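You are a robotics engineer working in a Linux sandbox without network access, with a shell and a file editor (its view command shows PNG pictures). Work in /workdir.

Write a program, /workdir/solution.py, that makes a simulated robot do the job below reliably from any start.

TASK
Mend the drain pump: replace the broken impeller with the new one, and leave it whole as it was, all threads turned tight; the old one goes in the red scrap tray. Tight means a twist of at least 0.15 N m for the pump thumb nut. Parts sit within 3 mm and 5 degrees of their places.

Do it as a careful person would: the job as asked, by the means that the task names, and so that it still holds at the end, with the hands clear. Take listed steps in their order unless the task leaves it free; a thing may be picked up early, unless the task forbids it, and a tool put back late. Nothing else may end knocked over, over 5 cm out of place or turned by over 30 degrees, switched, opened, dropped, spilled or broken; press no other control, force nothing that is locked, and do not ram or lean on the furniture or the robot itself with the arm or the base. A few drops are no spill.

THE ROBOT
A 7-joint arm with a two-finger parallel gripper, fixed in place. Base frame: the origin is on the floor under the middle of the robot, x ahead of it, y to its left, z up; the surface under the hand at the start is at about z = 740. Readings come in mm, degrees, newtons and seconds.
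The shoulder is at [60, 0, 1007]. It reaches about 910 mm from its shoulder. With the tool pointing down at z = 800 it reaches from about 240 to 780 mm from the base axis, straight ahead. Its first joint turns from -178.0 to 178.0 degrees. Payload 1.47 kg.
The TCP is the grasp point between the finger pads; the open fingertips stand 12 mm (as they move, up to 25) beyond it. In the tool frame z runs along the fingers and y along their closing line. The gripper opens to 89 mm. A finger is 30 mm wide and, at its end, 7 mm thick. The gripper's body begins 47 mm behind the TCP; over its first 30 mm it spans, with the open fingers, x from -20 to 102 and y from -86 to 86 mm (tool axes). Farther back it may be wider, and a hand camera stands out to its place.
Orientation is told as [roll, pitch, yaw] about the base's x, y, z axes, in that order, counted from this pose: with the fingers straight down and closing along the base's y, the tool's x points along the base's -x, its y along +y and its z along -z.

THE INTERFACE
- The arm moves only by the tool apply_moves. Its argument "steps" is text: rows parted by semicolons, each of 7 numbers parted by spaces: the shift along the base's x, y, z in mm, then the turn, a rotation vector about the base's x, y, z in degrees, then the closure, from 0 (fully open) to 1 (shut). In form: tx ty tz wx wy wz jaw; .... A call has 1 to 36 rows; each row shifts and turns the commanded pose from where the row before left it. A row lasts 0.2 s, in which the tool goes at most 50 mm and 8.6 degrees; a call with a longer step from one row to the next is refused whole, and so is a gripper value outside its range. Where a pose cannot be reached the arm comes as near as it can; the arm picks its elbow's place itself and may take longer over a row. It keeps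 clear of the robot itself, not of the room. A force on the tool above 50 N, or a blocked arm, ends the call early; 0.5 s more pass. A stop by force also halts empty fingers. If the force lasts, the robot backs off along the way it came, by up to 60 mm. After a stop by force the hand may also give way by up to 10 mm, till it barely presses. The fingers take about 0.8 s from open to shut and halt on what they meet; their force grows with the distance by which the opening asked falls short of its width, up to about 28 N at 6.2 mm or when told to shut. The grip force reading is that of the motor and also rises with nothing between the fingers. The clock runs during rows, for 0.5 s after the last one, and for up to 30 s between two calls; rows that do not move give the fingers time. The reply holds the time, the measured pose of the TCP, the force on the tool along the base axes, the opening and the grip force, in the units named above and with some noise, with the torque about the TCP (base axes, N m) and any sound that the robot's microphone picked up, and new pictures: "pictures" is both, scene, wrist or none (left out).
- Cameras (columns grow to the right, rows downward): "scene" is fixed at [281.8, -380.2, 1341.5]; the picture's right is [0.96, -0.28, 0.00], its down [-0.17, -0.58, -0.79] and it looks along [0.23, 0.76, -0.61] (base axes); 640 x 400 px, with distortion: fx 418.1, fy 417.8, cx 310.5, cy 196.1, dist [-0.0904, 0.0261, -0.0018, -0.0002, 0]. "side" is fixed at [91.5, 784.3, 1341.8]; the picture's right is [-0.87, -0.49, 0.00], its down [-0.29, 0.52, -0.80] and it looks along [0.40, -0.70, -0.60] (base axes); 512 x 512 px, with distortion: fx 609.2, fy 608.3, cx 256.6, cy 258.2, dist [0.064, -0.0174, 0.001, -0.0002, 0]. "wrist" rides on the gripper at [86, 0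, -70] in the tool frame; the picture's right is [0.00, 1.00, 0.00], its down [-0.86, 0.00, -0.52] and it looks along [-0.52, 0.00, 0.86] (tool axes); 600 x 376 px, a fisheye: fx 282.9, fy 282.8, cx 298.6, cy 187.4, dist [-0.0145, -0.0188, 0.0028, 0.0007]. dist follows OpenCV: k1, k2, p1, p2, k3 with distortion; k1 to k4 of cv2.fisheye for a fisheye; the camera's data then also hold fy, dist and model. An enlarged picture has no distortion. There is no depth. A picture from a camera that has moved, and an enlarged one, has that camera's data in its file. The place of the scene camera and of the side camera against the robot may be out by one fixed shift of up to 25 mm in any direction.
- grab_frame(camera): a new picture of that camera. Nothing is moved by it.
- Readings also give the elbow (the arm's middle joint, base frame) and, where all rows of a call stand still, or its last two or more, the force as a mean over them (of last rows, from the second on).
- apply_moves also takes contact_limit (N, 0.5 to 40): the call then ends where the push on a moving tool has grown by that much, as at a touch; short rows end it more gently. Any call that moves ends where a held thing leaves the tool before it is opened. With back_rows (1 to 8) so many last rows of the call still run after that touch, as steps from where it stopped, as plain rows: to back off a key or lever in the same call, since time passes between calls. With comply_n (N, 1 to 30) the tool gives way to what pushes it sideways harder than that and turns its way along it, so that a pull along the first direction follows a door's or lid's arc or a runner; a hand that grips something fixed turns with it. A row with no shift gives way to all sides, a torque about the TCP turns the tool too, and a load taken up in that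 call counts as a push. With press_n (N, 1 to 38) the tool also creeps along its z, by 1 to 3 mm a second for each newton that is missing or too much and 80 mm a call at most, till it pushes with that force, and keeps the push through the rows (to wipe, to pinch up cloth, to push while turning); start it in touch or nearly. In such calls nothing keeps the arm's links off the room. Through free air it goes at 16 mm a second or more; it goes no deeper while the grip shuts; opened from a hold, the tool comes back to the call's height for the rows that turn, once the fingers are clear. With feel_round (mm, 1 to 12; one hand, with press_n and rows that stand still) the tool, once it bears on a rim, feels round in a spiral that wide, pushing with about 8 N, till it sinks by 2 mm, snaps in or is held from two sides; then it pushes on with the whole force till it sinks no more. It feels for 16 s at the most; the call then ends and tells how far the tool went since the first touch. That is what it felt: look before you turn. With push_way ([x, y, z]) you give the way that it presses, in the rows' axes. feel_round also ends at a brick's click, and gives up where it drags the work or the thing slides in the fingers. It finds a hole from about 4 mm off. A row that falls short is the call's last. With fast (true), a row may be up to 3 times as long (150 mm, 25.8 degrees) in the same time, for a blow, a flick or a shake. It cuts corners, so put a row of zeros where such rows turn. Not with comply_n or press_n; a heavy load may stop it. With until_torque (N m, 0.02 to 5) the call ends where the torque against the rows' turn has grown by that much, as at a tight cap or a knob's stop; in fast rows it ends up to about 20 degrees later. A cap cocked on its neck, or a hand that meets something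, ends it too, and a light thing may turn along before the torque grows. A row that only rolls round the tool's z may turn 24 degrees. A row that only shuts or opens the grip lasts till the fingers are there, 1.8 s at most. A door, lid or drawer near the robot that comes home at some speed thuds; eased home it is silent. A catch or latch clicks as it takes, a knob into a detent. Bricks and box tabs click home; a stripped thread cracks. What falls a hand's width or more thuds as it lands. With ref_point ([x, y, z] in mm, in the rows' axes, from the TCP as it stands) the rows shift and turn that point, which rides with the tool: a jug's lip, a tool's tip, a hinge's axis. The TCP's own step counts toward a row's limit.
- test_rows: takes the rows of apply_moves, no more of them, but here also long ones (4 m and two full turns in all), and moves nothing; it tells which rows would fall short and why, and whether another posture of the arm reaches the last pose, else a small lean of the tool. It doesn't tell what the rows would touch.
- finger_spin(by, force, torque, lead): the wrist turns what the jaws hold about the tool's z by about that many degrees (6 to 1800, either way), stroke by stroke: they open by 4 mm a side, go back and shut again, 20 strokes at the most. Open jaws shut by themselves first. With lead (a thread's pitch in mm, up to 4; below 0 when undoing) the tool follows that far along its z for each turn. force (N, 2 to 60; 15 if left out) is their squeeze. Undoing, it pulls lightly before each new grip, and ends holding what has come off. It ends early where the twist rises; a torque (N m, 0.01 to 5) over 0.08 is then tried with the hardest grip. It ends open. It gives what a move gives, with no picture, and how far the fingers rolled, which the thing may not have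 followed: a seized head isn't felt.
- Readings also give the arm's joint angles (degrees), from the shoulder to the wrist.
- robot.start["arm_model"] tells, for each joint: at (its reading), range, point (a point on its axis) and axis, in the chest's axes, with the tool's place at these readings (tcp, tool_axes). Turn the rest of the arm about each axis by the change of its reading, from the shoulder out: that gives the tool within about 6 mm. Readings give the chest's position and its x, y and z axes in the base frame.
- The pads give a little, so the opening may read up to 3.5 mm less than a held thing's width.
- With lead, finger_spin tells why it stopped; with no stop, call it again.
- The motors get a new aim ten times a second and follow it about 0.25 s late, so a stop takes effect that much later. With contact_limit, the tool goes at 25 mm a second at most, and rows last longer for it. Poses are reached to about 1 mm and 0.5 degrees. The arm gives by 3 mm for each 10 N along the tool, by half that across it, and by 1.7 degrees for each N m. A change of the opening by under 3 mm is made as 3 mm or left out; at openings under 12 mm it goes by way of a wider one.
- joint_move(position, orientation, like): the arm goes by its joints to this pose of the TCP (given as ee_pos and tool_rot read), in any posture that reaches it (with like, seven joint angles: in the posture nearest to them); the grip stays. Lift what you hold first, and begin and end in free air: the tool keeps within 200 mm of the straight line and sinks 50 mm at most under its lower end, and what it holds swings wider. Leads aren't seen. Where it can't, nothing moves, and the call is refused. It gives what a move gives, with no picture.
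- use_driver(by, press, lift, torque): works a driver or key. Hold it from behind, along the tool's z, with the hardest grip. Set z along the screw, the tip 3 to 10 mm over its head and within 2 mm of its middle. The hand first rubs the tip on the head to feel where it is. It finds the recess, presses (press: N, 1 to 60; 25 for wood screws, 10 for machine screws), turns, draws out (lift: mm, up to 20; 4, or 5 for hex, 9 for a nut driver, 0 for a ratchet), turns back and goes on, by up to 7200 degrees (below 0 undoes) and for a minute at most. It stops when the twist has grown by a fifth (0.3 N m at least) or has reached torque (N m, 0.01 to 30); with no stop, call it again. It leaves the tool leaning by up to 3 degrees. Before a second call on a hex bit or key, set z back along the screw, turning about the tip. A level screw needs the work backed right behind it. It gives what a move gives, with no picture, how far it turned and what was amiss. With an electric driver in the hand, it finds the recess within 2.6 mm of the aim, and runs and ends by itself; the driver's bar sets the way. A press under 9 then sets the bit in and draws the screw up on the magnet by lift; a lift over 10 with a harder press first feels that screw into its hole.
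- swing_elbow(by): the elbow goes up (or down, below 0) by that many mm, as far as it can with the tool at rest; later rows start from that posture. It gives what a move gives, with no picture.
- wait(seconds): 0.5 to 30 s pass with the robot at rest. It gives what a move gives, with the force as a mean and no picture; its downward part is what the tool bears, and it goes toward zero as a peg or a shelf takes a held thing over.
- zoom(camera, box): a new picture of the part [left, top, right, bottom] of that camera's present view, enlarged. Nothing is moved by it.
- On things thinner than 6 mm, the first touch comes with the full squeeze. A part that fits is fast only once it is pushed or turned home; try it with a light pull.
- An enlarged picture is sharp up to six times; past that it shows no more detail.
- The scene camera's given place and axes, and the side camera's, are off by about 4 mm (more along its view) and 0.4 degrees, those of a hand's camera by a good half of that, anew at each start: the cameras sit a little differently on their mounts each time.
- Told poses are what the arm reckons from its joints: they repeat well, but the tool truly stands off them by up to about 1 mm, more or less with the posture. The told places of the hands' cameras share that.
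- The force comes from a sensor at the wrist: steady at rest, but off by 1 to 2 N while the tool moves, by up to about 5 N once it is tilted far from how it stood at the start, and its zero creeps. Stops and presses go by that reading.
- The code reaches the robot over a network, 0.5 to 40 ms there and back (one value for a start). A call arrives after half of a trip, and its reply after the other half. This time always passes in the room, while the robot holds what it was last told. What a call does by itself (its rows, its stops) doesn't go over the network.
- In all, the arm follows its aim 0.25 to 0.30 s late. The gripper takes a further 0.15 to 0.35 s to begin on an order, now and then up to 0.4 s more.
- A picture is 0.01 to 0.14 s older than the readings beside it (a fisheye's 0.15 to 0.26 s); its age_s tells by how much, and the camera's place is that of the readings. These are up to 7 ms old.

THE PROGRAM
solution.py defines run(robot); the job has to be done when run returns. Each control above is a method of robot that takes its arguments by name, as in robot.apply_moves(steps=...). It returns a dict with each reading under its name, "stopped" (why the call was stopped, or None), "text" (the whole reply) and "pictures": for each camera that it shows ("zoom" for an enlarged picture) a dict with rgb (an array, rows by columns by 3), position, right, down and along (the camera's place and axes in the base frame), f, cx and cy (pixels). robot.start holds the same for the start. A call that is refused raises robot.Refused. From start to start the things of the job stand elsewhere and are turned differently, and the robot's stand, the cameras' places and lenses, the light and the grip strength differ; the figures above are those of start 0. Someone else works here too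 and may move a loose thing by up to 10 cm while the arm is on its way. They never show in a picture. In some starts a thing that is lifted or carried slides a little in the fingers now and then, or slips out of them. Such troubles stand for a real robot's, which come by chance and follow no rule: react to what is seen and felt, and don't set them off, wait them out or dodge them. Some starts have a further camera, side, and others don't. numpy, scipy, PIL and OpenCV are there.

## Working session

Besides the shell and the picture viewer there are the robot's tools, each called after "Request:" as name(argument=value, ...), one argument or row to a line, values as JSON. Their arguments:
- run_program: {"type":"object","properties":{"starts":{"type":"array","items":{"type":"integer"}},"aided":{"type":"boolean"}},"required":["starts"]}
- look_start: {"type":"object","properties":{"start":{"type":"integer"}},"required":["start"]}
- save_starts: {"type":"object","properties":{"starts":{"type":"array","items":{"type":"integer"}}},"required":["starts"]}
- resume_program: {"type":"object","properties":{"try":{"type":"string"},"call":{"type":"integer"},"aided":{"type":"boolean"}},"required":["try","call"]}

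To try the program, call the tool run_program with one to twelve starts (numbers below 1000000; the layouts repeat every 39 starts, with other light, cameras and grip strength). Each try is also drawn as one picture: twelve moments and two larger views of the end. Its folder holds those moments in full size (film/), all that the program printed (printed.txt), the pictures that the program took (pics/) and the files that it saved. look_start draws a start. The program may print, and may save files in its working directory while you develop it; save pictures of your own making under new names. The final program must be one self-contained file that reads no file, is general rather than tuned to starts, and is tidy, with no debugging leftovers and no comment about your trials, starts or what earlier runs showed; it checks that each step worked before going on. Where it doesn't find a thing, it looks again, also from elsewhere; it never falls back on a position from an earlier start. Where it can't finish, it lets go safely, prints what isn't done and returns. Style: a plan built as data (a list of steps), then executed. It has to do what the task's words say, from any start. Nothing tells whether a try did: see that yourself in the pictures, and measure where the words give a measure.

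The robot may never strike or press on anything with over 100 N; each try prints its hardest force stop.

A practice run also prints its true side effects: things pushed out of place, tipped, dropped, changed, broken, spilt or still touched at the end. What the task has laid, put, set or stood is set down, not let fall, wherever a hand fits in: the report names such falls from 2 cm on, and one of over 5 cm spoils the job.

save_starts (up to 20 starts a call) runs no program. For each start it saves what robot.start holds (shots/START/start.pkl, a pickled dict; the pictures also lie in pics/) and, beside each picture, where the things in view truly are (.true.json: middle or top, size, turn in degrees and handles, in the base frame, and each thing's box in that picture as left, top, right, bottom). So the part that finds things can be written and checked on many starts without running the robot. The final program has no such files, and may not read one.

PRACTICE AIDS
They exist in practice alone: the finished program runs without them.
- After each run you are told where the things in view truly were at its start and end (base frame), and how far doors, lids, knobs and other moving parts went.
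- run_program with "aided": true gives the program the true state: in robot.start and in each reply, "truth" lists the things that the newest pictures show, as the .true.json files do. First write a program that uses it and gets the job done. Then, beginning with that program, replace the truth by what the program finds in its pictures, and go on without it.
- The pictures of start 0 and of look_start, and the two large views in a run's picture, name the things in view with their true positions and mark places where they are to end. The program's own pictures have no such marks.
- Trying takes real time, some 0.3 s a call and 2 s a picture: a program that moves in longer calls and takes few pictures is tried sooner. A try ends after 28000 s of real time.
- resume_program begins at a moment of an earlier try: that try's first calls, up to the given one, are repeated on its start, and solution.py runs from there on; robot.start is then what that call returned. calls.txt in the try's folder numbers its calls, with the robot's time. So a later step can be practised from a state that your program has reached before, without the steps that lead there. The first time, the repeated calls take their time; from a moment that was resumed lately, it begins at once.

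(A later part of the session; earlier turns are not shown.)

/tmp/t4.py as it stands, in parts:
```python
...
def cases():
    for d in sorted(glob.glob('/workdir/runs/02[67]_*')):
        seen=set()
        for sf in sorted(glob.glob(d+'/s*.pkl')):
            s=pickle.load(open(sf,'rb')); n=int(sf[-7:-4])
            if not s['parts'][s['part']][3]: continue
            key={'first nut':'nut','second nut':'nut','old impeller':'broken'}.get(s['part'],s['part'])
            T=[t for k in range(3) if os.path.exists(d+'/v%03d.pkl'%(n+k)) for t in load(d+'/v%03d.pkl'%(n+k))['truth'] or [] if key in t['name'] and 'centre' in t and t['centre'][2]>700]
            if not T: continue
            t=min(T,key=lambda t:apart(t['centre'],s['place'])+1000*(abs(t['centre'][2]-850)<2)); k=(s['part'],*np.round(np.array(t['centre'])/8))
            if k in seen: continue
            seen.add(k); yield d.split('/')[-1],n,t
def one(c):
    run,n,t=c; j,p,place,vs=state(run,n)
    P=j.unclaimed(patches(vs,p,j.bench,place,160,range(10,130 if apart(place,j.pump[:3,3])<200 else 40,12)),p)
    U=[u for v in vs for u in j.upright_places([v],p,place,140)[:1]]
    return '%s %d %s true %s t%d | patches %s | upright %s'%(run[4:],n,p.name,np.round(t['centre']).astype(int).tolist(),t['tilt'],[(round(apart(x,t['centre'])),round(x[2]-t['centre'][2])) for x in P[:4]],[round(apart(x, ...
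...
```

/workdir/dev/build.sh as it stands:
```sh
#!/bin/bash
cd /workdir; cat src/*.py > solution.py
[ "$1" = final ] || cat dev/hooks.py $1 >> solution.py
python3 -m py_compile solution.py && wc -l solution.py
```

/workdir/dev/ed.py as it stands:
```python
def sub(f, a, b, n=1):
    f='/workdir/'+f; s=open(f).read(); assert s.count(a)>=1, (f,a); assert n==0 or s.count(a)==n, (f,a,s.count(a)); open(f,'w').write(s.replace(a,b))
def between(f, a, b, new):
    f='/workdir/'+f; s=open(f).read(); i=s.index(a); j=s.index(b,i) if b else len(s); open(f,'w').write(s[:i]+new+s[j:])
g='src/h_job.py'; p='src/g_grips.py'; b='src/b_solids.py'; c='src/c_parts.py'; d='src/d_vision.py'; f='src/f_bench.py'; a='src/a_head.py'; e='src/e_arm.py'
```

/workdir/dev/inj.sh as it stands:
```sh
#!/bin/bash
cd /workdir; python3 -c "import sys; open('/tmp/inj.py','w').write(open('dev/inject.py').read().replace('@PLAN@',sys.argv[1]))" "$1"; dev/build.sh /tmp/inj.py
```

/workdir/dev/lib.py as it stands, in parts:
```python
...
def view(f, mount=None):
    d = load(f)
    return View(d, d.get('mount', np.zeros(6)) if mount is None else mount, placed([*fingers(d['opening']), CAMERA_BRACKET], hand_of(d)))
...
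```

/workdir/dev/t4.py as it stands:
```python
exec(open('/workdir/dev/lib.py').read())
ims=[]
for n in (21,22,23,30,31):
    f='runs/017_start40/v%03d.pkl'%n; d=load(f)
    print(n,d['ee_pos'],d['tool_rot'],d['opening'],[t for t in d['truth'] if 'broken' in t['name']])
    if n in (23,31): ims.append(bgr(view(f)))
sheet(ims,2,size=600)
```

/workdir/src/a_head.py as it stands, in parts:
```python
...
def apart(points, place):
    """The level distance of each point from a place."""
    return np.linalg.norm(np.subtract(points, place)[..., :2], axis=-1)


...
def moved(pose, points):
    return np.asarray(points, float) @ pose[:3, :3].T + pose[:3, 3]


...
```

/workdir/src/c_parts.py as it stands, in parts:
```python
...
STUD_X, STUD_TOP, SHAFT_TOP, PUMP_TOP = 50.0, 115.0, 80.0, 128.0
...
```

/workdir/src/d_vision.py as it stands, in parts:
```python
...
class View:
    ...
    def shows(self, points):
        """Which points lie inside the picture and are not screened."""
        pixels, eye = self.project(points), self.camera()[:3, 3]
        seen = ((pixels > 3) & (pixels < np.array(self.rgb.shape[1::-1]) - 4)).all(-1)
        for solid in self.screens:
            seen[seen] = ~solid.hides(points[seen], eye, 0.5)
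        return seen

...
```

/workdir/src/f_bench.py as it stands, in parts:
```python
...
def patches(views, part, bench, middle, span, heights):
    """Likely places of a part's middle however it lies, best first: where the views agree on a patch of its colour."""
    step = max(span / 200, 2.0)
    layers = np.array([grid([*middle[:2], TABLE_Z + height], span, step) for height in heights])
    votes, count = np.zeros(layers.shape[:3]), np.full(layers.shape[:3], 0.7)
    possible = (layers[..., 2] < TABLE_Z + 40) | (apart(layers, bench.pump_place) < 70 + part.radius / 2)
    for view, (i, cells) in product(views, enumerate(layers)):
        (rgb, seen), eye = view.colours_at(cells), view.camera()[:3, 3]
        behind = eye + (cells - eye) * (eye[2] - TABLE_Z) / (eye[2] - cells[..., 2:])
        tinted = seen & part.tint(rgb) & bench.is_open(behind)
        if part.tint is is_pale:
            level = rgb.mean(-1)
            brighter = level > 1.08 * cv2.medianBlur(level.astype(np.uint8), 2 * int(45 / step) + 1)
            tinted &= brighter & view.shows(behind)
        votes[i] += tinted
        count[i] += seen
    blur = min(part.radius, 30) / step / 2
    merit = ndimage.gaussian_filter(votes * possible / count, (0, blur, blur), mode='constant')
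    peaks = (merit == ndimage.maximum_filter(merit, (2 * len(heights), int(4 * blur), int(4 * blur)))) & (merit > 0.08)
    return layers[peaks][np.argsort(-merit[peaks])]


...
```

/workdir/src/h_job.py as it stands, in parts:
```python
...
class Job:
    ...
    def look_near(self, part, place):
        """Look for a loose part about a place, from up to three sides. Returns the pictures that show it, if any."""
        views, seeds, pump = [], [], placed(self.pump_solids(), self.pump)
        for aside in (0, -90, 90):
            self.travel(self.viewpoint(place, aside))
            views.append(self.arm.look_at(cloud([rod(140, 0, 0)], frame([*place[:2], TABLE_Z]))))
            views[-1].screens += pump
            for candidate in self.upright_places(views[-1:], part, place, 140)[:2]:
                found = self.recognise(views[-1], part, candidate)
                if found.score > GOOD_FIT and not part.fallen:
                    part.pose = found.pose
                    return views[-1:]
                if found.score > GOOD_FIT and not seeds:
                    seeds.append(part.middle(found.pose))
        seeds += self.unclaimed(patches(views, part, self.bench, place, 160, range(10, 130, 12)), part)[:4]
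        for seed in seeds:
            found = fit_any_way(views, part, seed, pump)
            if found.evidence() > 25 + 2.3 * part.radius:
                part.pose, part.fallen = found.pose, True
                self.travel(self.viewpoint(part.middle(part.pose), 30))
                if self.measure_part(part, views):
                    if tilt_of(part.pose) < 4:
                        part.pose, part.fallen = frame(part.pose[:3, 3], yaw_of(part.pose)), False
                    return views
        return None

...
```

View /workdir/view/a.jpg

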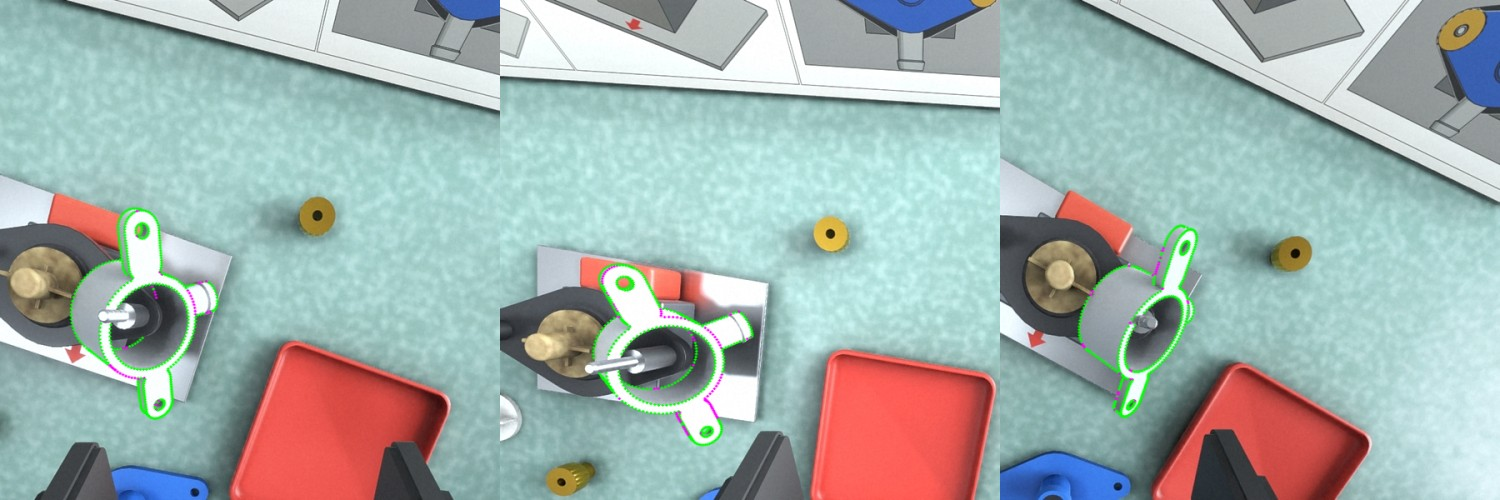

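```bash
cd /workdir; python3 - <<'E'
exec(open('dev/ed.py').read())
sub(f,"            tinted &= brighter & view.shows(behind)\n","            tinted = (tinted & brighter) * np.where(view.shows(behind), 1, 0.6)\n")
E
sed -i "s/02\[67\]_/02[678]_/; s/j.unclaimed(patches(vs,p,j.bench,place,160,range(10,130 if apart(place,j.pump\[:3,3\])<200 else 40,12)),p)/j.unclaimed(patches(vs,p,j.bench,place,160,range(10,130,12)),p)/; s/P\[:4\]/P[:6]/; s/Pool(8)/Pool(2)/; s/if not s\['parts'\]\[s\['part'\]\]\[3\]: continue/if not s['parts'][s['part']][3] or s['part'] not in ('housing','new impeller'): continue/" /tmp/t4.py; OMP_NUM_THREADS=1 OPENBLAS_NUM_THREADS=1 python3 /tmp/t4.py | cut -c1-170
```

```text
start109 16 new impeller true [577, 687, 755] t0 | patches [(129, 7), (3, -5), (149, -5), (141, 7)] | upright [3, 4, 2]
start109 28 new impeller true [581, 692, 755] t0 | patches [(130, -5), (4, -5), (147, -5), (141, 7)] | upright [3, 3, 1]
start109 32 new impeller true [582, 693, 755] t0 | patches [(125, 7), (5, -5), (148, -5), (140, 19)] | upright [2, 3, 1]
start109 73 housing true [707, 288, 756] t0 | patches [(40, 6), (42, -6), (121, -6), (128, -6), (205, 30), (136, 18)] | upright [15, 14, 15]
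start82 61 housing true [560, 413, 756] t0 | patches [(155, 102), (41, -6), (41, -6), (19, -6), (92, -6), (172, 18)] | upright [10, 11, 126]
start84 146 new impeller true [530, 393, 751] t0 | patches [(203, 23), (2, -1), (73, -1), (111, 95), (157, -1), (184, 11)] | upright [1, 0, 1]
start84 158 housing true [679, 199, 780] t90 | patches [(167, -30), (199, -30), (11, -18), (58, -30), (123, -30), (82, -30)] | upright [98, 103, 163]
start88 14 new impeller true [606, 527, 755] t0 | patches [(7, -5), (172, -5), (205, 79), (62, 7), (176, 19), (117, -5)] | upright [1, 1, 1]
start88 48 housing true [512, 6, 756] t0 | patches [(39, -6), (36, 6)] | upright [13, 13, 13]
start88 77 housing true [560, 243, 763] t179 | patches [(25, -1), (36, -13), (37, -13), (137, -13), (103, 95), (204, 11)] | upright [13, 13, 13]
start89 14 new impeller true [607, 469, 762] t21 | patches [(7, 0), (193, 72), (125, -12), (162, 0), (65, -12), (120, 12)] | upright [3, 6, 5]
start89 20 new impeller true [607, 426, 751] t0 | patches [(139, 83), (5, -1), (79, -1), (121, -1), (57, 11), (129, -1)] | upright [0, 1, 0]
start90 14 new impeller true [557, 568, 755] t0 | patches [(112, -5), (5, -5), (217, -5), (216, 19), (116, -5)] | upright [1, 2, 1]
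start90 41 housing true [586, 232, 797] t50 | patches [(45, -23), (31, -47), (95, -47), (108, -23)] | upright [10, 21, 6]
start91 14 new impeller true [606, 441, 755] t0 | patches [(167, 19), (6, -5), (136, -5), (196, 79), (72, 7), (153, 19)] | upright [1, 1, 1]
start92 14 new impeller true [635, 521, 755] t0 | patches [(169, -5), (5, -5), (183, -5), (200, 31), (110, 19), (95, -5)] | upright [0, 1, 2]
start92 47 housing true [652, 132, 768] t17 | patches [(24, -18), (22, -6), (42, -18), (168, -18)] | upright [11, 7, 15]
start92 53 housing true [748, -29, 756] t0 | patches [(38, -6), (39, 6), (110, 18)] | upright [14, 13, 14]
start92 79 housing true [751, 16, 756] t0 | patches [(36, -6), (47, -6), (237, -6), (112, -6)] | upright [13, 13, 12]
start93 14 new impeller true [513, 477, 755] t0 | patches [(3, -5), (112, 19), (77, 19), (180, 19), (106, 19), (95, -5)] | upright [2, 3, 1]
start93 57 housing true [523, 126, 759] t8 | patches [(46, 15), (37, -9), (118, -9)] | upright [10, 10, 10]
start93 63 housing true [451, -13, 756] t0 | patches [(41, 18), (36, 6), (149, 18), (121, 18), (184, 18)] | upright [14, 13, 14]
start93 87 housing true [572, 159, 763] t0 | patches [(119, 83), (35, 11), (156, 59), (31, 35)] | upright [12, 41, 13]
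```

```bash
cd /workdir; python3 - <<'E'
exec(open('dev/ed.py').read())
sub(g,"""range(10, 130, 12)), part)[:4]
""","""range(10, 130, 12)), part)[:4]
        if apart(place, self.pump[:3, 3]) < 130 and part.radius > STUD_X:
            seeds += list(moved(self.pump, [(x, 0, 75) for x in (-STUD_X, STUD_X, 0)]))
""")
E
grep -n -A32 "    def look_near" src/h_job.py; dev/inj.sh '[["first nut",1],["cover",1],["housing",1],["old impeller",1],["new impeller",2]]'
```

```text
200:    def look_near(self, part, place):
201-        """Look for a loose part about a place, from up to three sides. Returns the pictures that show it, if any."""
202-        views, seeds, pump = [], [], placed(self.pump_solids(), self.pump)
203-        for aside in (0, -90, 90):
204-            self.travel(self.viewpoint(place, aside))
205-            views.append(self.arm.look_at(cloud([rod(140, 0, 0)], frame([*place[:2], TABLE_Z]))))
206-            views[-1].screens += pump
207-            for candidate in self.upright_places(views[-1:], part, place, 140)[:2]:
208-                found = self.recognise(views[-1], part, candidate)
209-                if found.score > GOOD_FIT and not part.fallen:
210-                    part.pose = found.pose
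211-                    return views[-1:]
212-                if found.score > GOOD_FIT and not seeds:
213-                    seeds.append(part.middle(found.pose))
214-        seeds += self.unclaimed(patches(views, part, self.bench, place, 160, range(10, 130, 12)), part)[:4]
215-        if apart(place, self.pump[:3, 3]) < 130 and part.radius > STUD_X:
216-            seeds += list(moved(self.pump, [(x, 0, 75) for x in (-STUD_X, STUD_X, 0)]))
217-        for seed in seeds:
218-            found = fit_any_way(views, part, seed, pump)
219-            if found.evidence() > 25 + 2.3 * part.radius:
220-                part.pose, part.fallen = found.pose, True
221-                self.travel(self.viewpoint(part.middle(part.pose), 30))
222-                if self.measure_part(part, views):
223-                    if tilt_of(part.pose) < 4:
224-                        part.pose, part.fallen = frame(part.pose[:3, 3], yaw_of(part.pose)), False
225-                    return views
226-        return None
227-
228-    def places_to_look(self, part):
229-        """Where the part was last seen, then where the survey pictures show something like it."""
230-        if part.pose is not None:
231-            yield part.pose[:3, 3]
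232-        for attempt in range(3):
1787 solution.py
```

Request:
run_program(
  starts=[94,95,96,97,98,99],
  aided=true,
)

```text
start 94: the program ran to its end; ended at 1424 s after 756 calls; force stops 0; side effects: none; picture: runs/029_start94/film.png
truly, at the start (base frame, mm): pump motor middle [448.0, 302.0, 797.0], turned -100.0 degrees; pump housing middle [436.0, 304.0, 818.0], turned -100.0 degrees; pump cover middle [448.0, 302.0, 851.0], turned -100.0 degrees; new impeller middle [568.0, 584.0, 755.0], turned 146.0 degrees; pump thumb nut middle [457.0, 352.0, 850.0], turned -100.0 degrees; pump thumb nut middle [440.0, 253.0, 850.0], turned -100.0 degrees; red scrap tray top [500.0, 77.0, 744.0], turned -69.0 degrees; red scrap tray middle [500.0, 77.0, 747.0], turned -69.0 degrees; leaflet middle [804.0, 302.0, 873.0], turned -91.0 degrees
truly, at the end (base frame, mm): pump motor middle [448.0, 304.0, 797.0], turned -101.0 degrees; pump housing middle [435.0, 307.0, 818.0], turned -101.0 degrees; pump cover middle [447.0, 304.0, 851.0], turned -101.0 degrees; new impeller middle [448.0, 304.0, 819.0], turned 169.0 degrees; pump thumb nut middle [457.0, 353.0, 850.0], turned 69.0 degrees; pump thumb nut middle [438.0, 255.0, 850.0], turned 60.0 degrees; broken impeller middle [499.0, 79.0, 755.0], turned 179.0 degrees; red scrap tray top [500.0, 77.0, 744.0], turned -69.0 degrees; red scrap tray middle [500.0, 77.0, 747.0], turned -69.0 degrees; leaflet middle [804.0, 302.0, 873.0], turned -91.0 degrees; parts tray middle [514.0, 596.0, 747.0], turned -110.0 degrees
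The first nut slipped out of the fingers.
The cover slipped out of the fingers.
The housing slipped out of the fingers.
The old impeller slipped out of the fingers.
The new impeller slipped out of the fingers.
The pump is mended.

start 95: the program ran to its end; ended at 528 s after 195 calls; force stops 0; side effects: none; picture: runs/029_start95/film.png
truly, at the start (base frame, mm): pump motor middle [521.0, 213.0, 797.0], turned -81.0 degrees; pump housing middle [509.0, 211.0, 818.0], turned -81.0 degrees; pump cover middle [521.0, 213.0, 851.0], turned -81.0 degrees; new impeller middle [464.0, 411.0, 755.0], turned 94.0 degrees; pump thumb nut middle [513.0, 263.0, 850.0], turned -81.0 degrees; pump thumb nut middle [529.0, 164.0, 850.0], turned -81.0 degrees; red scrap tray top [437.0, 8.0, 744.0], turned -115.0 degrees; red scrap tray middle [437.0, 8.0, 747.0], turned -115.0 degrees; leaflet middle [753.0, 142.0, 873.0], turned -90.0 degrees
truly, at the end (base frame, mm): pump motor middle [521.0, 213.0, 797.0], turned -80.0 degrees; pump housing middle [508.0, 211.0, 818.0], turned -80.0 degrees; pump cover middle [521.0, 213.0, 851.0], turned -80.0 degrees; new impeller middle [464.0, 411.0, 755.0], turned 94.0 degrees; pump thumb nut middle [383.0, 310.0, 752.0], turned 155.0 degrees; pump thumb nut middle [529.0, 164.0, 850.0], turned -80.0 degrees; red scrap tray top [437.0, 8.0, 744.0], turned -115.0 degrees; parts tray middle [466.0, 466.0, 747.0], turned -100.0 degrees; red scrap tray middle [437.0, 8.0, 747.0], turned -115.0 degrees; leaflet middle [753.0, 142.0, 873.0], turned -90.0 degrees
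The first nut slipped out of the fingers.
Stopped: the hand did not get to [362. 330. 793.]. Not done: take the first nut off; undo the second nut; take the second nut off; take the cover off; take the housing off; put the old impeller in the scrap tray; press the new impeller on; put the housing on; put the cover on; put the first nut on; screw the first nut down; put the second nut on; screw the second nut down; tighten the first nut; tighten the second nut.

start 96: the program ran to its end; ended at 406 s after 194 calls; force stops 1, the hardest at 194 N; side effects: scrap tray was pushed out of place; picture: runs/029_start96/film.png
truly, at the start (base frame, mm): pump motor middle [476.0, 276.0, 797.0], turned -86.0 degrees; pump housing middle [463.0, 275.0, 818.0], turned -86.0 degrees; pump cover middle [476.0, 276.0, 851.0], turned -86.0 degrees; new impeller middle [492.0, 575.0, 755.0], turned 99.0 degrees; pump thumb nut middle [472.0, 326.0, 850.0], turned -86.0 degrees; pump thumb nut middle [479.0, 226.0, 850.0], turned -86.0 degrees; red scrap tray top [406.0, 75.0, 744.0], turned -105.0 degrees; red scrap tray middle [406.0, 75.0, 747.0], turned -105.0 degrees
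truly, at the end (base frame, mm): pump motor middle [485.0, 147.0, 797.0], turned -95.0 degrees; pump housing middle [473.0, 148.0, 818.0], turned -95.0 degrees; pump cover middle [485.0, 147.0, 851.0], turned -95.0 degrees; new impeller middle [411.0, 320.0, 760.0], turned 99.0 degrees; pump thumb nut middle [589.0, 218.0, 752.0], turned -102.0 degrees; pump thumb nut middle [481.0, 97.0, 850.0], turned -95.0 degrees; red scrap tray top [387.0, 9.0, 744.0], turned -119.0 degrees; parts tray middle [501.0, 336.0, 751.0], turned -79.0 degrees; leaflet middle [732.0, 377.0, 873.0], turned -72.0 degrees; red scrap tray middle [387.0, 9.0, 747.0], turned -119.0 degrees
The first nut slipped out of the fingers.
Stopped: the hand did not get to [648.  77. 796.]. Not done: take the first nut off; undo the second nut; take the second nut off; take the cover off; take the housing off; put the old impeller in the scrap tray; press the new impeller on; put the housing on; put the cover on; put the first nut on; screw the first nut down; put the second nut on; screw the second nut down; tighten the first nut; tighten the second nut.

start 97: the program ran to its end; ended at 1174 s after 696 calls; force stops 0; side effects: none; picture: runs/029_start97/film.png
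truly, at the start (base frame, mm): pump motor middle [455.0, 294.0, 797.0], turned -110.0 degrees; pump housing middle [444.0, 298.0, 818.0], turned -110.0 degrees; pump cover middle [455.0, 294.0, 851.0], turned -110.0 degrees; new impeller middle [411.0, 535.0, 755.0], turned -39.0 degrees; pump thumb nut middle [473.0, 341.0, 850.0], turned -110.0 degrees; pump thumb nut middle [438.0, 247.0, 850.0], turned -110.0 degrees; red scrap tray top [444.0, 102.0, 744.0], turned -87.0 degrees; parts tray middle [458.0, 581.0, 747.0], turned -104.0 degrees; red scrap tray middle [444.0, 102.0, 747.0], turned -87.0 degrees
truly, at the end (base frame, mm): pump motor middle [455.0, 292.0, 797.0], turned -111.0 degrees; pump housing middle [444.0, 297.0, 818.0], turned -111.0 degrees; pump cover middle [455.0, 292.0, 851.0], turned -111.0 degrees; new impeller middle [455.0, 292.0, 819.0], turned -21.0 degrees; pump thumb nut middle [473.0, 339.0, 850.0], turned -114.0 degrees; pump thumb nut middle [437.0, 246.0, 850.0], turned -125.0 degrees; broken impeller middle [443.0, 105.0, 755.0], turned -110.0 degrees; red scrap tray top [444.0, 102.0, 744.0], turned -87.0 degrees; red scrap tray middle [444.0, 102.0, 747.0], turned -87.0 degrees; leaflet middle [750.0, 346.0, 873.0], turned -98.0 degrees; parts tray middle [458.0, 581.0, 747.0], turned -104.0 degrees
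The first nut slipped out of the fingers.
The cover slipped out of the fingers.
The housing slipped out of the fingers.
The old impeller slipped out of the fingers.
The pump is mended.

start 98: the program ran to its end; ended at 1940 s after 616 calls; force stops 0; side effects: none; picture: runs/029_start98/film.png
truly, at the start (base frame, mm): pump motor middle [431.0, 232.0, 797.0], turned -54.0 degrees; pump housing middle [420.0, 224.0, 818.0], turned -54.0 degrees; pump cover middle [431.0, 232.0, 851.0], turned -54.0 degrees; new impeller middle [539.0, 446.0, 755.0], turned -155.0 degrees; pump thumb nut middle [401.0, 272.0, 850.0], turned -54.0 degrees; pump thumb nut middle [460.0, 191.0, 850.0], turned -54.0 degrees; red scrap tray top [519.0, 40.0, 744.0], turned -91.0 degrees; red scrap tray middle [519.0, 40.0, 747.0], turned -91.0 degrees; leaflet middle [810.0, 223.0, 873.0], turned -87.0 degrees; parts tray middle [505.0, 496.0, 747.0], turned -75.0 degrees
truly, at the end (base frame, mm): pump motor middle [430.0, 231.0, 797.0], turned -54.0 degrees; pump housing middle [420.0, 224.0, 818.0], turned -54.0 degrees; pump cover middle [430.0, 231.0, 851.0], turned -54.0 degrees; new impeller middle [539.0, 446.0, 755.0], turned -155.0 degrees; pump thumb nut middle [673.0, 42.0, 752.0], turned 93.0 degrees; pump thumb nut middle [460.0, 191.0, 850.0], turned -54.0 degrees; red scrap tray top [519.0, 40.0, 744.0], turned -91.0 degrees; red scrap tray middle [519.0, 40.0, 747.0], turned -91.0 degrees; leaflet middle [810.0, 223.0, 873.0], turned -87.0 degrees
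The first nut slipped out of the fingers.
Stopped: the first nut could not be brought to its place. Not done: take the first nut off; undo the second nut; take the second nut off; take the cover off; take the housing off; put the old impeller in the scrap tray; press the new impeller on; put the housing on; put the cover on; put the first nut on; screw the first nut down; put the second nut on; screw the second nut down; tighten the first nut; tighten the second nut.

start 99: the program ran to its end; ended at 3402 s after 1404 calls; force stops 0; side effects: none; picture: runs/029_start99/film.png
truly, at the start (base frame, mm): pump motor middle [621.0, 338.0, 797.0], turned -128.0 degrees; pump housing middle [612.0, 346.0, 818.0], turned -128.0 degrees; pump cover middle [621.0, 338.0, 851.0], turned -128.0 degrees; new impeller middle [588.0, 528.0, 755.0], turned -146.0 degrees; pump thumb nut middle [652.0, 378.0, 850.0], turned -128.0 degrees; pump thumb nut middle [590.0, 299.0, 850.0], turned -128.0 degrees; red scrap tray top [560.0, 133.0, 744.0], turned -72.0 degrees; red scrap tray middle [560.0, 133.0, 747.0], turned -72.0 degrees; parts tray middle [572.0, 594.0, 747.0], turned -96.0 degrees
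truly, at the end (base frame, mm): pump motor middle [619.0, 338.0, 797.0], turned -130.0 degrees; pump housing middle [610.0, 346.0, 818.0], turned -130.0 degrees; pump cover middle [619.0, 339.0, 851.0], turned -130.0 degrees; new impeller middle [619.0, 338.0, 819.0], turned -40.0 degrees; pump thumb nut middle [651.0, 376.0, 850.0], turned 164.0 degrees; pump thumb nut middle [587.0, 299.0, 850.0], turned -39.0 degrees; broken impeller middle [547.0, 141.0, 755.0], turned 55.0 degrees; red scrap tray top [560.0, 133.0, 744.0], turned -72.0 degrees; red scrap tray middle [560.0, 133.0, 747.0], turned -72.0 degrees; leaflet middle [872.0, 401.0, 873.0], turned -88.0 degrees; parts tray middle [572.0, 594.0, 747.0], turned -96.0 degrees
The first nut slipped out of the fingers.
The cover slipped out of the fingers.
The housing slipped out of the fingers.
The old impeller slipped out of the fingers.
The new impeller slipped out of the fingers.
The pump is mended.
```

```bash
cd /workdir; F='GRIP|set_down True'; python3 dev/ev.py 029_start96 "first nut" 0 30 | grep -Ev "$F"| cut -c1-190; grep -n "  t[0-9]" runs/029_start96/log.txt | tail -16 | cut -c1-300
```

```text
    INJECT drop first nut row 9 of 11
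165 #release #pick #look_near v014 | TRUE nut(489,463,752 y113 t90)
174 v015 v016 |  ANYWAY first nut [490. 462. 750.] -> [486.4 467.2 749.9] tilt 33 az -65 score 0.44 ev 36
     ANYWAY first nut [496. 566. 774.] -> [487.3 564.2 754.7] tilt 101 az -137 score 0.42 ev 35
     ANYWAY first nut [526. 290. 846.] -> [517.6 291.5 844.8] tilt 42 az 67 score 0.34 ev 2
     ANYWAY first nut [524. 278. 834.] -> [519.7 288.1 835.2] tilt 48 az -86 score 0.31 ev -5
211 #survey v017 v018 v019 v020 v021 v022 #look_near v023 v024 v025 |  ANYWAY first nut [490. 462. 750.] -> [488.1 462.2 751.6] tilt 95 az 24 score 0.49 ev 58
217 v026 |  CHOSEN w 23.7 tilt0 95 hand tilt 10 wrist -24 after 50 [ 22. 0. -11.7] (1s)
226 v027 |    !['stopped in row 9: the force on the tool changed by as much a']
233 #release #look_near v028 | TRUE nut(489,462,752 y113 t90)
244 v029 v030 |  ANYWAY first nut [489. 462. 753.] -> [488.5 462.3 751.3] tilt 93 az 25 score 0.50 ev 62
250 v031 |  CHOSEN w 23.7 tilt0 94 hand tilt 10 wrist -22 after 49 [ 22.1 0. -12.2] (6s)
264 #carry |    !['stops so far: 1, the hardest at 194 N', 'stopped in row 16: the force on the tool passed
266 #carry |    !['stops so far: 1, the hardest at 194 N', 'stopped in row 2: the force on the tool changed
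       !['stops so far: 1, the hardest at 194 N', 'stopped in row 2: the force on the tool changed
269 #release |    !['stops so far: 1, the hardest at 194 N']
       !['stops so far: 1, the hardest at 194 N']
       !['stops so far: 1, the hardest at 194 N']
       !['stops so far: 1, the hardest at 194 N']
246:  t372.2 4x [54.1, -35.6, -0.3, 0.0, 0.0, -6.1] j0.55  -> [446.2, 460.6, 920.4] [0.2, 15.7, -130.0] F [-0.27, 0.17, -0.08] T [-0.04, -0.12, -0.04] op 39.6 j [24, 19, 29, 108, -15, 40, 10] 
251:  t377.5 1x [0.0, 0.0, 0.0, 0.0, 0.0, 0.0] j0.55  -> [446.1, 460.6, 920.4] [0.2, 15.8, -130.0] F [-0.6, 0.23, -0.15] T [-0.03, -0.08, -0.03] op 39.6 j [24, 19, 29, 108, -15, 40, 10] 
252:  t378.9 4x [45.2, 2.9, -12.1, -3.6, 4.6, -25.4] j0.55  -> [491.2, 463.2, 908.3] [0.0, 10.1, -155.4] F [-0.4, 0.1, 0.0] T [-0.01, -0.07, -0.02] op 39.6 j [31, 29, 21, 92, -18, 53, 34] 
253:  t380.5 5x [0.0, 0.0, -106.7, 0.0, 0.0, 0.0] j0.55  -> [491.1, 462.9, 801.0] [0.0, 10.1, -155.2] F [0.08, 0.68, -0.74] T [-0.06, -0.02, -0.02] op 39.6 j [33, 38, 17, 96, -22, 40, 38] 
257:  t382.2 2x [0.3, -0.4, -4.5, 0.6, -1.7, -2.1] j0.55  -> [491.6, 462.6, 796.7] [-0.1, 11.8, -157.3] F [0.5, -0.4, 0.2] T [0.03, 0.02, 0.0] op 39.6 j [34, 38, 16, 98, -24, 37, 42] 
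258:  t384.8 10x [5.2, 2.2, -27.2, -0.0, -0.0, -0.0] j0.55 {'contact_limit': 5.0} -> [496.7, 464.9, 771.1] [0.1, 12.0, -157.2] F [-0.2, 0.5, 1.1] T [-0.01, -0.05, -0.02] op 39.6 j [36, 41, 14, 97, -25, 34, 42] 
259:  t390.4 1x [0.0, 0.0, 0.0, 0.0, 0.0, 0.0] j1.00  -> [497.4, 465.0, 772.0] [-0.1, 12.0, -157.5] F [0.45, 0.38, 2.89] T [0.05, -0.01, -0.17] op 26.0 j [35, 41, 14, 97, -25, 34, 42] 
260:  t391.5 3x [0.0, 0.0, 0.0, 0.0, 0.0, 0.0] j1.00  -> [497.4, 465.0, 772.0] [-0.1, 12.0, -157.5] F [0.53, 0.34, 3.04] T [0.09, -0.13, -0.18] op 26.0 j [35, 41, 14, 97, -25, 34, 42] 
263:  t392.9 4x [0.0, 0.0, 15.0, 0.0, 0.0, 0.0] j1.00 {'contact_limit': 10.0} -> [496.7, 464.4, 784.3] [0.3, 12.0, -157.1] F [-0.3, 0.0, -2.5] T [-0.11, -0.17, 0.0] op 26.4 j [34, 40, 16, 97, -26, 36, 43] 
264:  t397.8 24x [150.8, -388.0, 11.5, 11.1, -42.0, -13.8] j1.00  -> [565.6, 221.6, 806.7] [-0.7, 33.2, -164.6] F [0.2, 25.0, 16.5] T [-2.02, 0.67, -1.23] op 27.9 j [51, 29, -39, 121, -95, -16, 105] ['stops so far: 1, the hardest at 194 N', 'stopped in row 16: the force on the tool passed its limit 
266:  t399.3 4x [0.0, 0.0, 15.0, 0.0, 0.0, 0.0] j1.00 {'contact_limit': 10.0} -> [558.0, 203.4, 799.0] [4.4, 30.5, -160.1] F [-2.9, -0.4, -1.4] T [-0.03, -0.34, -0.01] op 0.0 j [60, 34, -51, 118, -104, -21, 114] ['stops so far: 1, the hardest at 194 N', 'stopped in row 2: the force on the tool chang
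267:  t400.3 30x [0.0, 0.0, -59.0, 0.0, 0.0, 0.0] j1.00 {'contact_limit': 3.5} -> [558.2, 204.3, 800.0] [4.2, 30.8, -160.3] F [-1.9, 0.6, -0.1] T [-0.07, -0.17, -0.08] op 0.0 j [59, 34, -50, 119, -103, -20, 113] ['stops so far: 1, the hardest at 194 N', 'stopped in row 2: the force on the tool chang
269:  t401.7 1x [0.0, 0.0, 0.0, 0.0, 0.0, 0.0] j0.55  -> [558.5, 202.9, 799.3] [4.6, 30.6, -159.9] F [-1.69, -0.07, -0.75] T [-0.01, -0.3, 0.0] op 40.0 j [60, 34, -50, 118, -104, -21, 114] ['stops so far: 1, the hardest at 194 N']
270:  t403.7 7x [-15.9, -3.1, 27.1, 0.0, 0.0, 0.0] j0.55 {'contact_limit': 8.0} -> [542.3, 199.7, 826.2] [4.6, 30.4, -160.1] F [-0.8, 0.7, -0.4] T [-0.07, -0.14, -0.07] op 40.0 j [68, 32, -60, 120, -111, -24, 122] ['stops so far: 1, the hardest at 194 N']
271:  t404.9 1x [0.0, 0.0, 0.0, 0.0, 0.0, 0.0] j0.42  -> [542.3, 199.8, 826.1] [4.6, 30.4, -160.0] F [-0.81, 0.71, -0.48] T [-0.08, -0.15, -0.07] op 51.9 j [68, 32, -60, 120, -111, -24, 122] ['stops so far: 1, the hardest at 194 N']
272:  t406.4 5x [0.0, 0.0, 163.7, 0.0, 0.0, 0.0] j0.42  -> [542.6, 199.8, 990.0] [4.6, 30.4, -160.0] F [-0.6, 0.5, -0.3] T [-0.05, -0.1, -0.06] op 51.9 j [84, 36, -86, 101, -130, -51, 145] ['stops so far: 1, the hardest at 194 N']
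```

```bash
cd /workdir; F='GRIP|set_down True'; python3 dev/ev.py 029_start95 "first nut" 0 30 | grep -Ev "$F|ANYWAY"| cut -c1-190; grep -n "  t[0-9]" runs/029_start95/log.txt | tail -9 | cut -c1-300
```

```text
    INJECT drop first nut row 8 of 12
159 #release #pick #look_near v014 | TRUE nut(417,318,752 y140 t90)
280 v039 |  CHOSEN w 23.7 tilt0 94 hand tilt 55 wrist 5 after 14 [ -1.9 0. -29.4] (0s)
294 #carry |    !['out of reach, approached as far as the arm can: row 8 (row 8']
296 #carry |    !['out of reach, approached as far as the arm can: row 2 (row 2']
       !['stopped in row 17: the force on the tool changed by as much ']
290:  t512.9 3x [0.0, 0.0, 0.0, 0.0, 0.0, 0.0] j1.00  -> [407.1, 307.2, 768.7] [0.2, 51.7, -130.7] F [-0.31, 0.31, -0.14] T [-0.01, -0.03, -0.08] op 23.2 j [166, -53, -128, 155, 8, -61, -49] 
293:  t514.3 4x [0.0, 0.0, 15.0, 0.0, 0.0, 0.0] j1.00 {'contact_limit': 10.0} -> [407.5, 306.9, 784.6] [0.2, 51.6, -130.7] F [-0.1, 0.4, -0.6] T [0.0, -0.02, -0.05] op 23.2 j [164, -50, -126, 157, 10, -59, -48] 
294:  t516.5 15x [-45.0, 23.3, 8.8, -81.2, 20.5, 40.3] j1.00  -> [382.3, 320.0, 806.7] [17.9, 7.1, -98.0] F [0.1, 0.2, -1.1] T [-0.02, -0.01, -0.03] op 23.2 j [175, -78, -92, 122, 81, -87, -143] ['out of reach, approached as far as the arm can: row 8 (row 8']
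296:  t517.6 13x [-19.9, 10.2, -13.7, -33.5, 15.7, 19.8] j1.00  -> [382.3, 318.3, 804.8] [18.0, 7.1, -98.1] F [-0.3, 0.3, -0.5] T [-0.03, -0.05, -0.03] op 23.2 j [175, -79, -91, 122, 80, -88, -143] ['out of reach, approached as far as the arm can: row 2 (row 2']
297:  t521.6 33x [0.0, 0.0, -64.8, 0.0, 0.0, 0.0] j1.00 {'contact_limit': 3.5} -> [382.4, 318.3, 774.3] [18.0, 7.1, -98.1] F [-0.3, 0.4, 0.1] T [-0.02, -0.04, -0.03] op 23.2 j [175, -91, -90, 122, 70, -95, -145] ['stopped in row 17: the force on the tool changed by as much ']
299:  t522.8 1x [0.0, 0.0, 0.0, 0.0, 0.0, 0.0] j0.55  -> [382.4, 318.3, 774.3] [18.0, 7.1, -98.1] F [-0.25, 0.41, -0.04] T [-0.03, -0.03, -0.03] op 39.5 j [175, -91, -90, 122, 70, -95, -145] 
300:  t524.7 7x [-10.2, -2.3, 29.8, 0.0, 0.0, 0.0] j0.55 {'contact_limit': 8.0} -> [371.9, 316.4, 804.9] [18.0, 7.1, -98.1] F [-0.1, 0.4, 0.1] T [-0.02, -0.02, -0.03] op 39.5 j [175, -81, -90, 124, 79, -90, -141] 
301:  t526.1 1x [0.0, 0.0, 0.0, 0.0, 0.0, 0.0] j0.42  -> [371.9, 316.6, 803.9] [18.0, 7.1, -98.1] F [-0.15, 0.28, -0.12] T [0.01, -0.02, -0.02] op 51.7 j [175, -81, -90, 124, 79, -90, -141] 
302:  t527.8 5x [0.0, 0.0, 185.7, 0.0, 0.0, 0.0] j0.42  -> [372.2, 316.4, 990.3] [18.0, 7.1, -98.0] F [-0.3, 0.3, -0.2] T [-0.02, -0.05, -0.04] op 51.7 j [172, -48, -83, 107, 113, -83, -159] 
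```

```bash
cd /workdir; cat > dev/evs.sh <<'E'
#!/bin/bash
python3 /workdir/dev/ev.py "$1" "$2" ${3:-0} 400 | grep -E "INJECT|TRUE|CHOSEN|left the|out of reach|leant" | sed -E 's/^.*\| +//; s/nut\([0-9]+,[0-9]+,750 y-?[0-9]+ t0\) //; s/CHOSEN//; s/ \[.*//; s/hand tilt/h/; s/TRUE ...//' | tr '\n' ';' | tr -s ' ' | cut -c1-${4:-900}; echo
E
chmod +x dev/evs.sh; dev/evs.sh 029_start98 "first nut" 0 1500; for k in "first nut" cover housing old new; do dev/evs.sh 029_start99 "$k" 0 700; done; python3 dev/ev.py 029_start95 "first nut" 0 30 | grep ANYWAY | sed 's/.*ANYWAY//' | cut -c1-120
```

```text
 INJECT drop first nut row 10 of 13;(550,294,750 y45 t180); w 23.7 tilt0 179 h 55 wrist 91 after 99;(653,77,779 y41 t100);(650,84,751 y32 t67); w 23.7 tilt0 67 h 30 wrist -61 after 42;(654,77,776 y86 t40);(660,78,751 y97 t67); w 23.7 tilt0 68 h 20 wrist 6 after 33;(667,54,776 y82 t31);(682,44,752 y92 t90); w 23.7 tilt0 95 h 25 wrist -2 after 65;(666,42,774 y118 t63);(673,42,752 y93 t90); w 23.7 tilt0 97 h 25 wrist -1 after 67;(667,43,775 y124 t57);(675,43,752 y95 t90); w 23.7 tilt0 94 h 25 wrist 0 after 64;(667,42,775 y119 t62);(672,42,752 y93 t90); w 23.7 tilt0 95 h 25 wrist -1 after 65;(667,42,773 y119 t62);(673,42,752 y93 t90); w 23.7 tilt0 94 h 25 wrist -0 after 64;(668,42,773 y119 t62);(673,44,752 y94 t90); w 23.7 tilt0 94 h 25 wrist 0 after 64;(667,42,774 y120 t61);(673,43,752 y94 t90); w 23.7 tilt0 92 h 25 wrist 1 after 62;(667,42,774 y120 t60);(672,44,752 y94 t90); w 23.7 tilt0 94 h 25 wrist -0 after 64;(666,42,774 y119 t62);(673,42,752 y93 t90);

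 INJECT drop first nut row 3 of 15;(686,195,751 y-128 t67); w 23.7 tilt0 67 h 25 wrist -49 after 17;(692,161,777 y-150 t17);(694,159,750 y-151 t0);(691,162,775 y-151 t0);

 INJECT drop cover row 18 of 19;(750,79,757 y-125 t0);(750,77,781 y-128 t0);

 INJECT drop housing row 8 of 23;(715,167,756 y-93 t180); w 58 tilt0 180 h 45 wrist -30 after 110;(623,-64,803 y-92 t110);(566,-58,756 y-67 t180); w 58 tilt0 180 h 55 wrist -0 after 100;(559,-72,803 y-93 t100);(508,-74,756 y-57 t180); w 58 tilt0 180 h 55 wrist -0 after 100;(537,-69,799 y-90 t100);(477,-53,756 y-62 t180); w 58 tilt0 180 h 55 wrist -0 after 100;(536,-70,801 y-92 t100);(476,-59,756 y-59 t180); w 58 tilt0 180 h 55 wrist -0 after 100; !['out of reach, approached as far as the arm can: row 5 (row 5'];(538,-70,800 y-91 t100);(482,-52,756 y-64 t180); w 58 tilt0 180 h 55 wrist -0 after 100;(536,-70,797 y-94 t98); w 58 tilt0 180 h 55 wrist 0 after 100; !['out of reach, approached as f

 INJECT drop old impeller row 9 of 17;(580,230,751 y-126 t0);(555,136,779 y53 t0);(557,135,755 y53 t0);

 INJECT drop new impeller row 10 of 13;(593,402,757 y14 t106); w 40 tilt0 106 h 25 wrist 83 after 56;(691,-63,793 y-127 t55);!['out of reach, approached as far as the arm can: row 8 (row 8'];!['out of reach, approached as far as the arm can: row 3 (row 3']; !['out of reach, approached as far as the arm can: row 1 (row 1']; !['out of reach, approached as far as the arm can: row 1 (row 1'];(695,-91,751 y-111 t0);(716,-34,751 y-109 t0);(621,340,841 y-33 t0);(622,340,841 y-33 t0);(622,340,841 y-39 t0);(620,339,819 y-39 t0);

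 first nut [416. 316. 750.] -> [416.5 318. 753. ] tilt 91 az -131 score 0.45 ev 41
 first nut [464. 414. 762.] -> [465.7 414.5 752.2] tilt 50 az 44 score 0.39 ev 20
 first nut [490. 254. 858.] -> [486.2 242.7 856.5] tilt 94 az -16 score 0.43 ev 29
 first nut [532. 294. 750.] -> [527.9 287.3 738.2] tilt 103 az 98 score 0.00 ev -16
 first nut [416. 316. 750.] -> [416.5 318.1 752. ] tilt 93 az -132 score 0.47 ev 51
 first nut [464. 412. 762.] -> [468.7 415.7 752.8] tilt 78 az -62 score 0.36 ev 12
 first nut [492. 270. 858.] -> [494.1 268.1 856.6] tilt 82 az 100 score 0.45 ev 31
 first nut [516. 276. 858.] -> [527.2 273.2 861.1] tilt 82 az 100 score 0.59 ev 37
 first nut [416. 318. 750.] -> [414.1 319.9 748.8] tilt 94 az -134 score 0.55 ev 50
 first nut [504. 152. 750.] -> [490.7 141.1 749. ] tilt 15 az -7 score 0.37 ev 5
 first nut [546. 284. 750.] -> [550. 292.9 751.4] tilt 88 az 100 score 0.28 ev -16
 first nut [574. 152. 750.] -> [576. 147.5 749. ] tilt 91 az 10 score 0.30 ev -7
 first nut [416. 317. 750.] -> [416.7 317.8 752.2] tilt 92 az -133 score 0.44 ev 43
 first nut [464. 413. 762.] -> [472.4 406.8 748.2] tilt 88 az -151 score 0.36 ev 10
 first nut [496. 273. 858.] -> [496.2 269.4 858.6] tilt 83 az 100 score 0.45 ev 31
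 first nut [472. 173. 786.] -> [485.4 161.2 754.1] tilt 115 az 46 score 0.38 ev 6
 first nut [416. 317. 750.] -> [416.9 317.9 752.1] tilt 93 az -132 score 0.47 ev 51
 first nut [464. 413. 762.] -> [471. 404.8 757.9] tilt 90 az -50 score 0.41 ev 25
 first nut [552. 245. 858.] -> [543.4 251.1 857.8] tilt 91 az -148 score 0.57 ev 81
 first nut [544. 279. 750.] -> [550.6 291.9 738.7] tilt 95 az 10 score 0.00 ev -22
 first nut [424. 309. 752.] -> [418. 314.9 749.9] tilt 4 az 7 score 0.48 ev 36
 first nut [416. 318. 750.] -> [414. 319.5 748.8] tilt 93 az -134 score 0.59 ev 66
```

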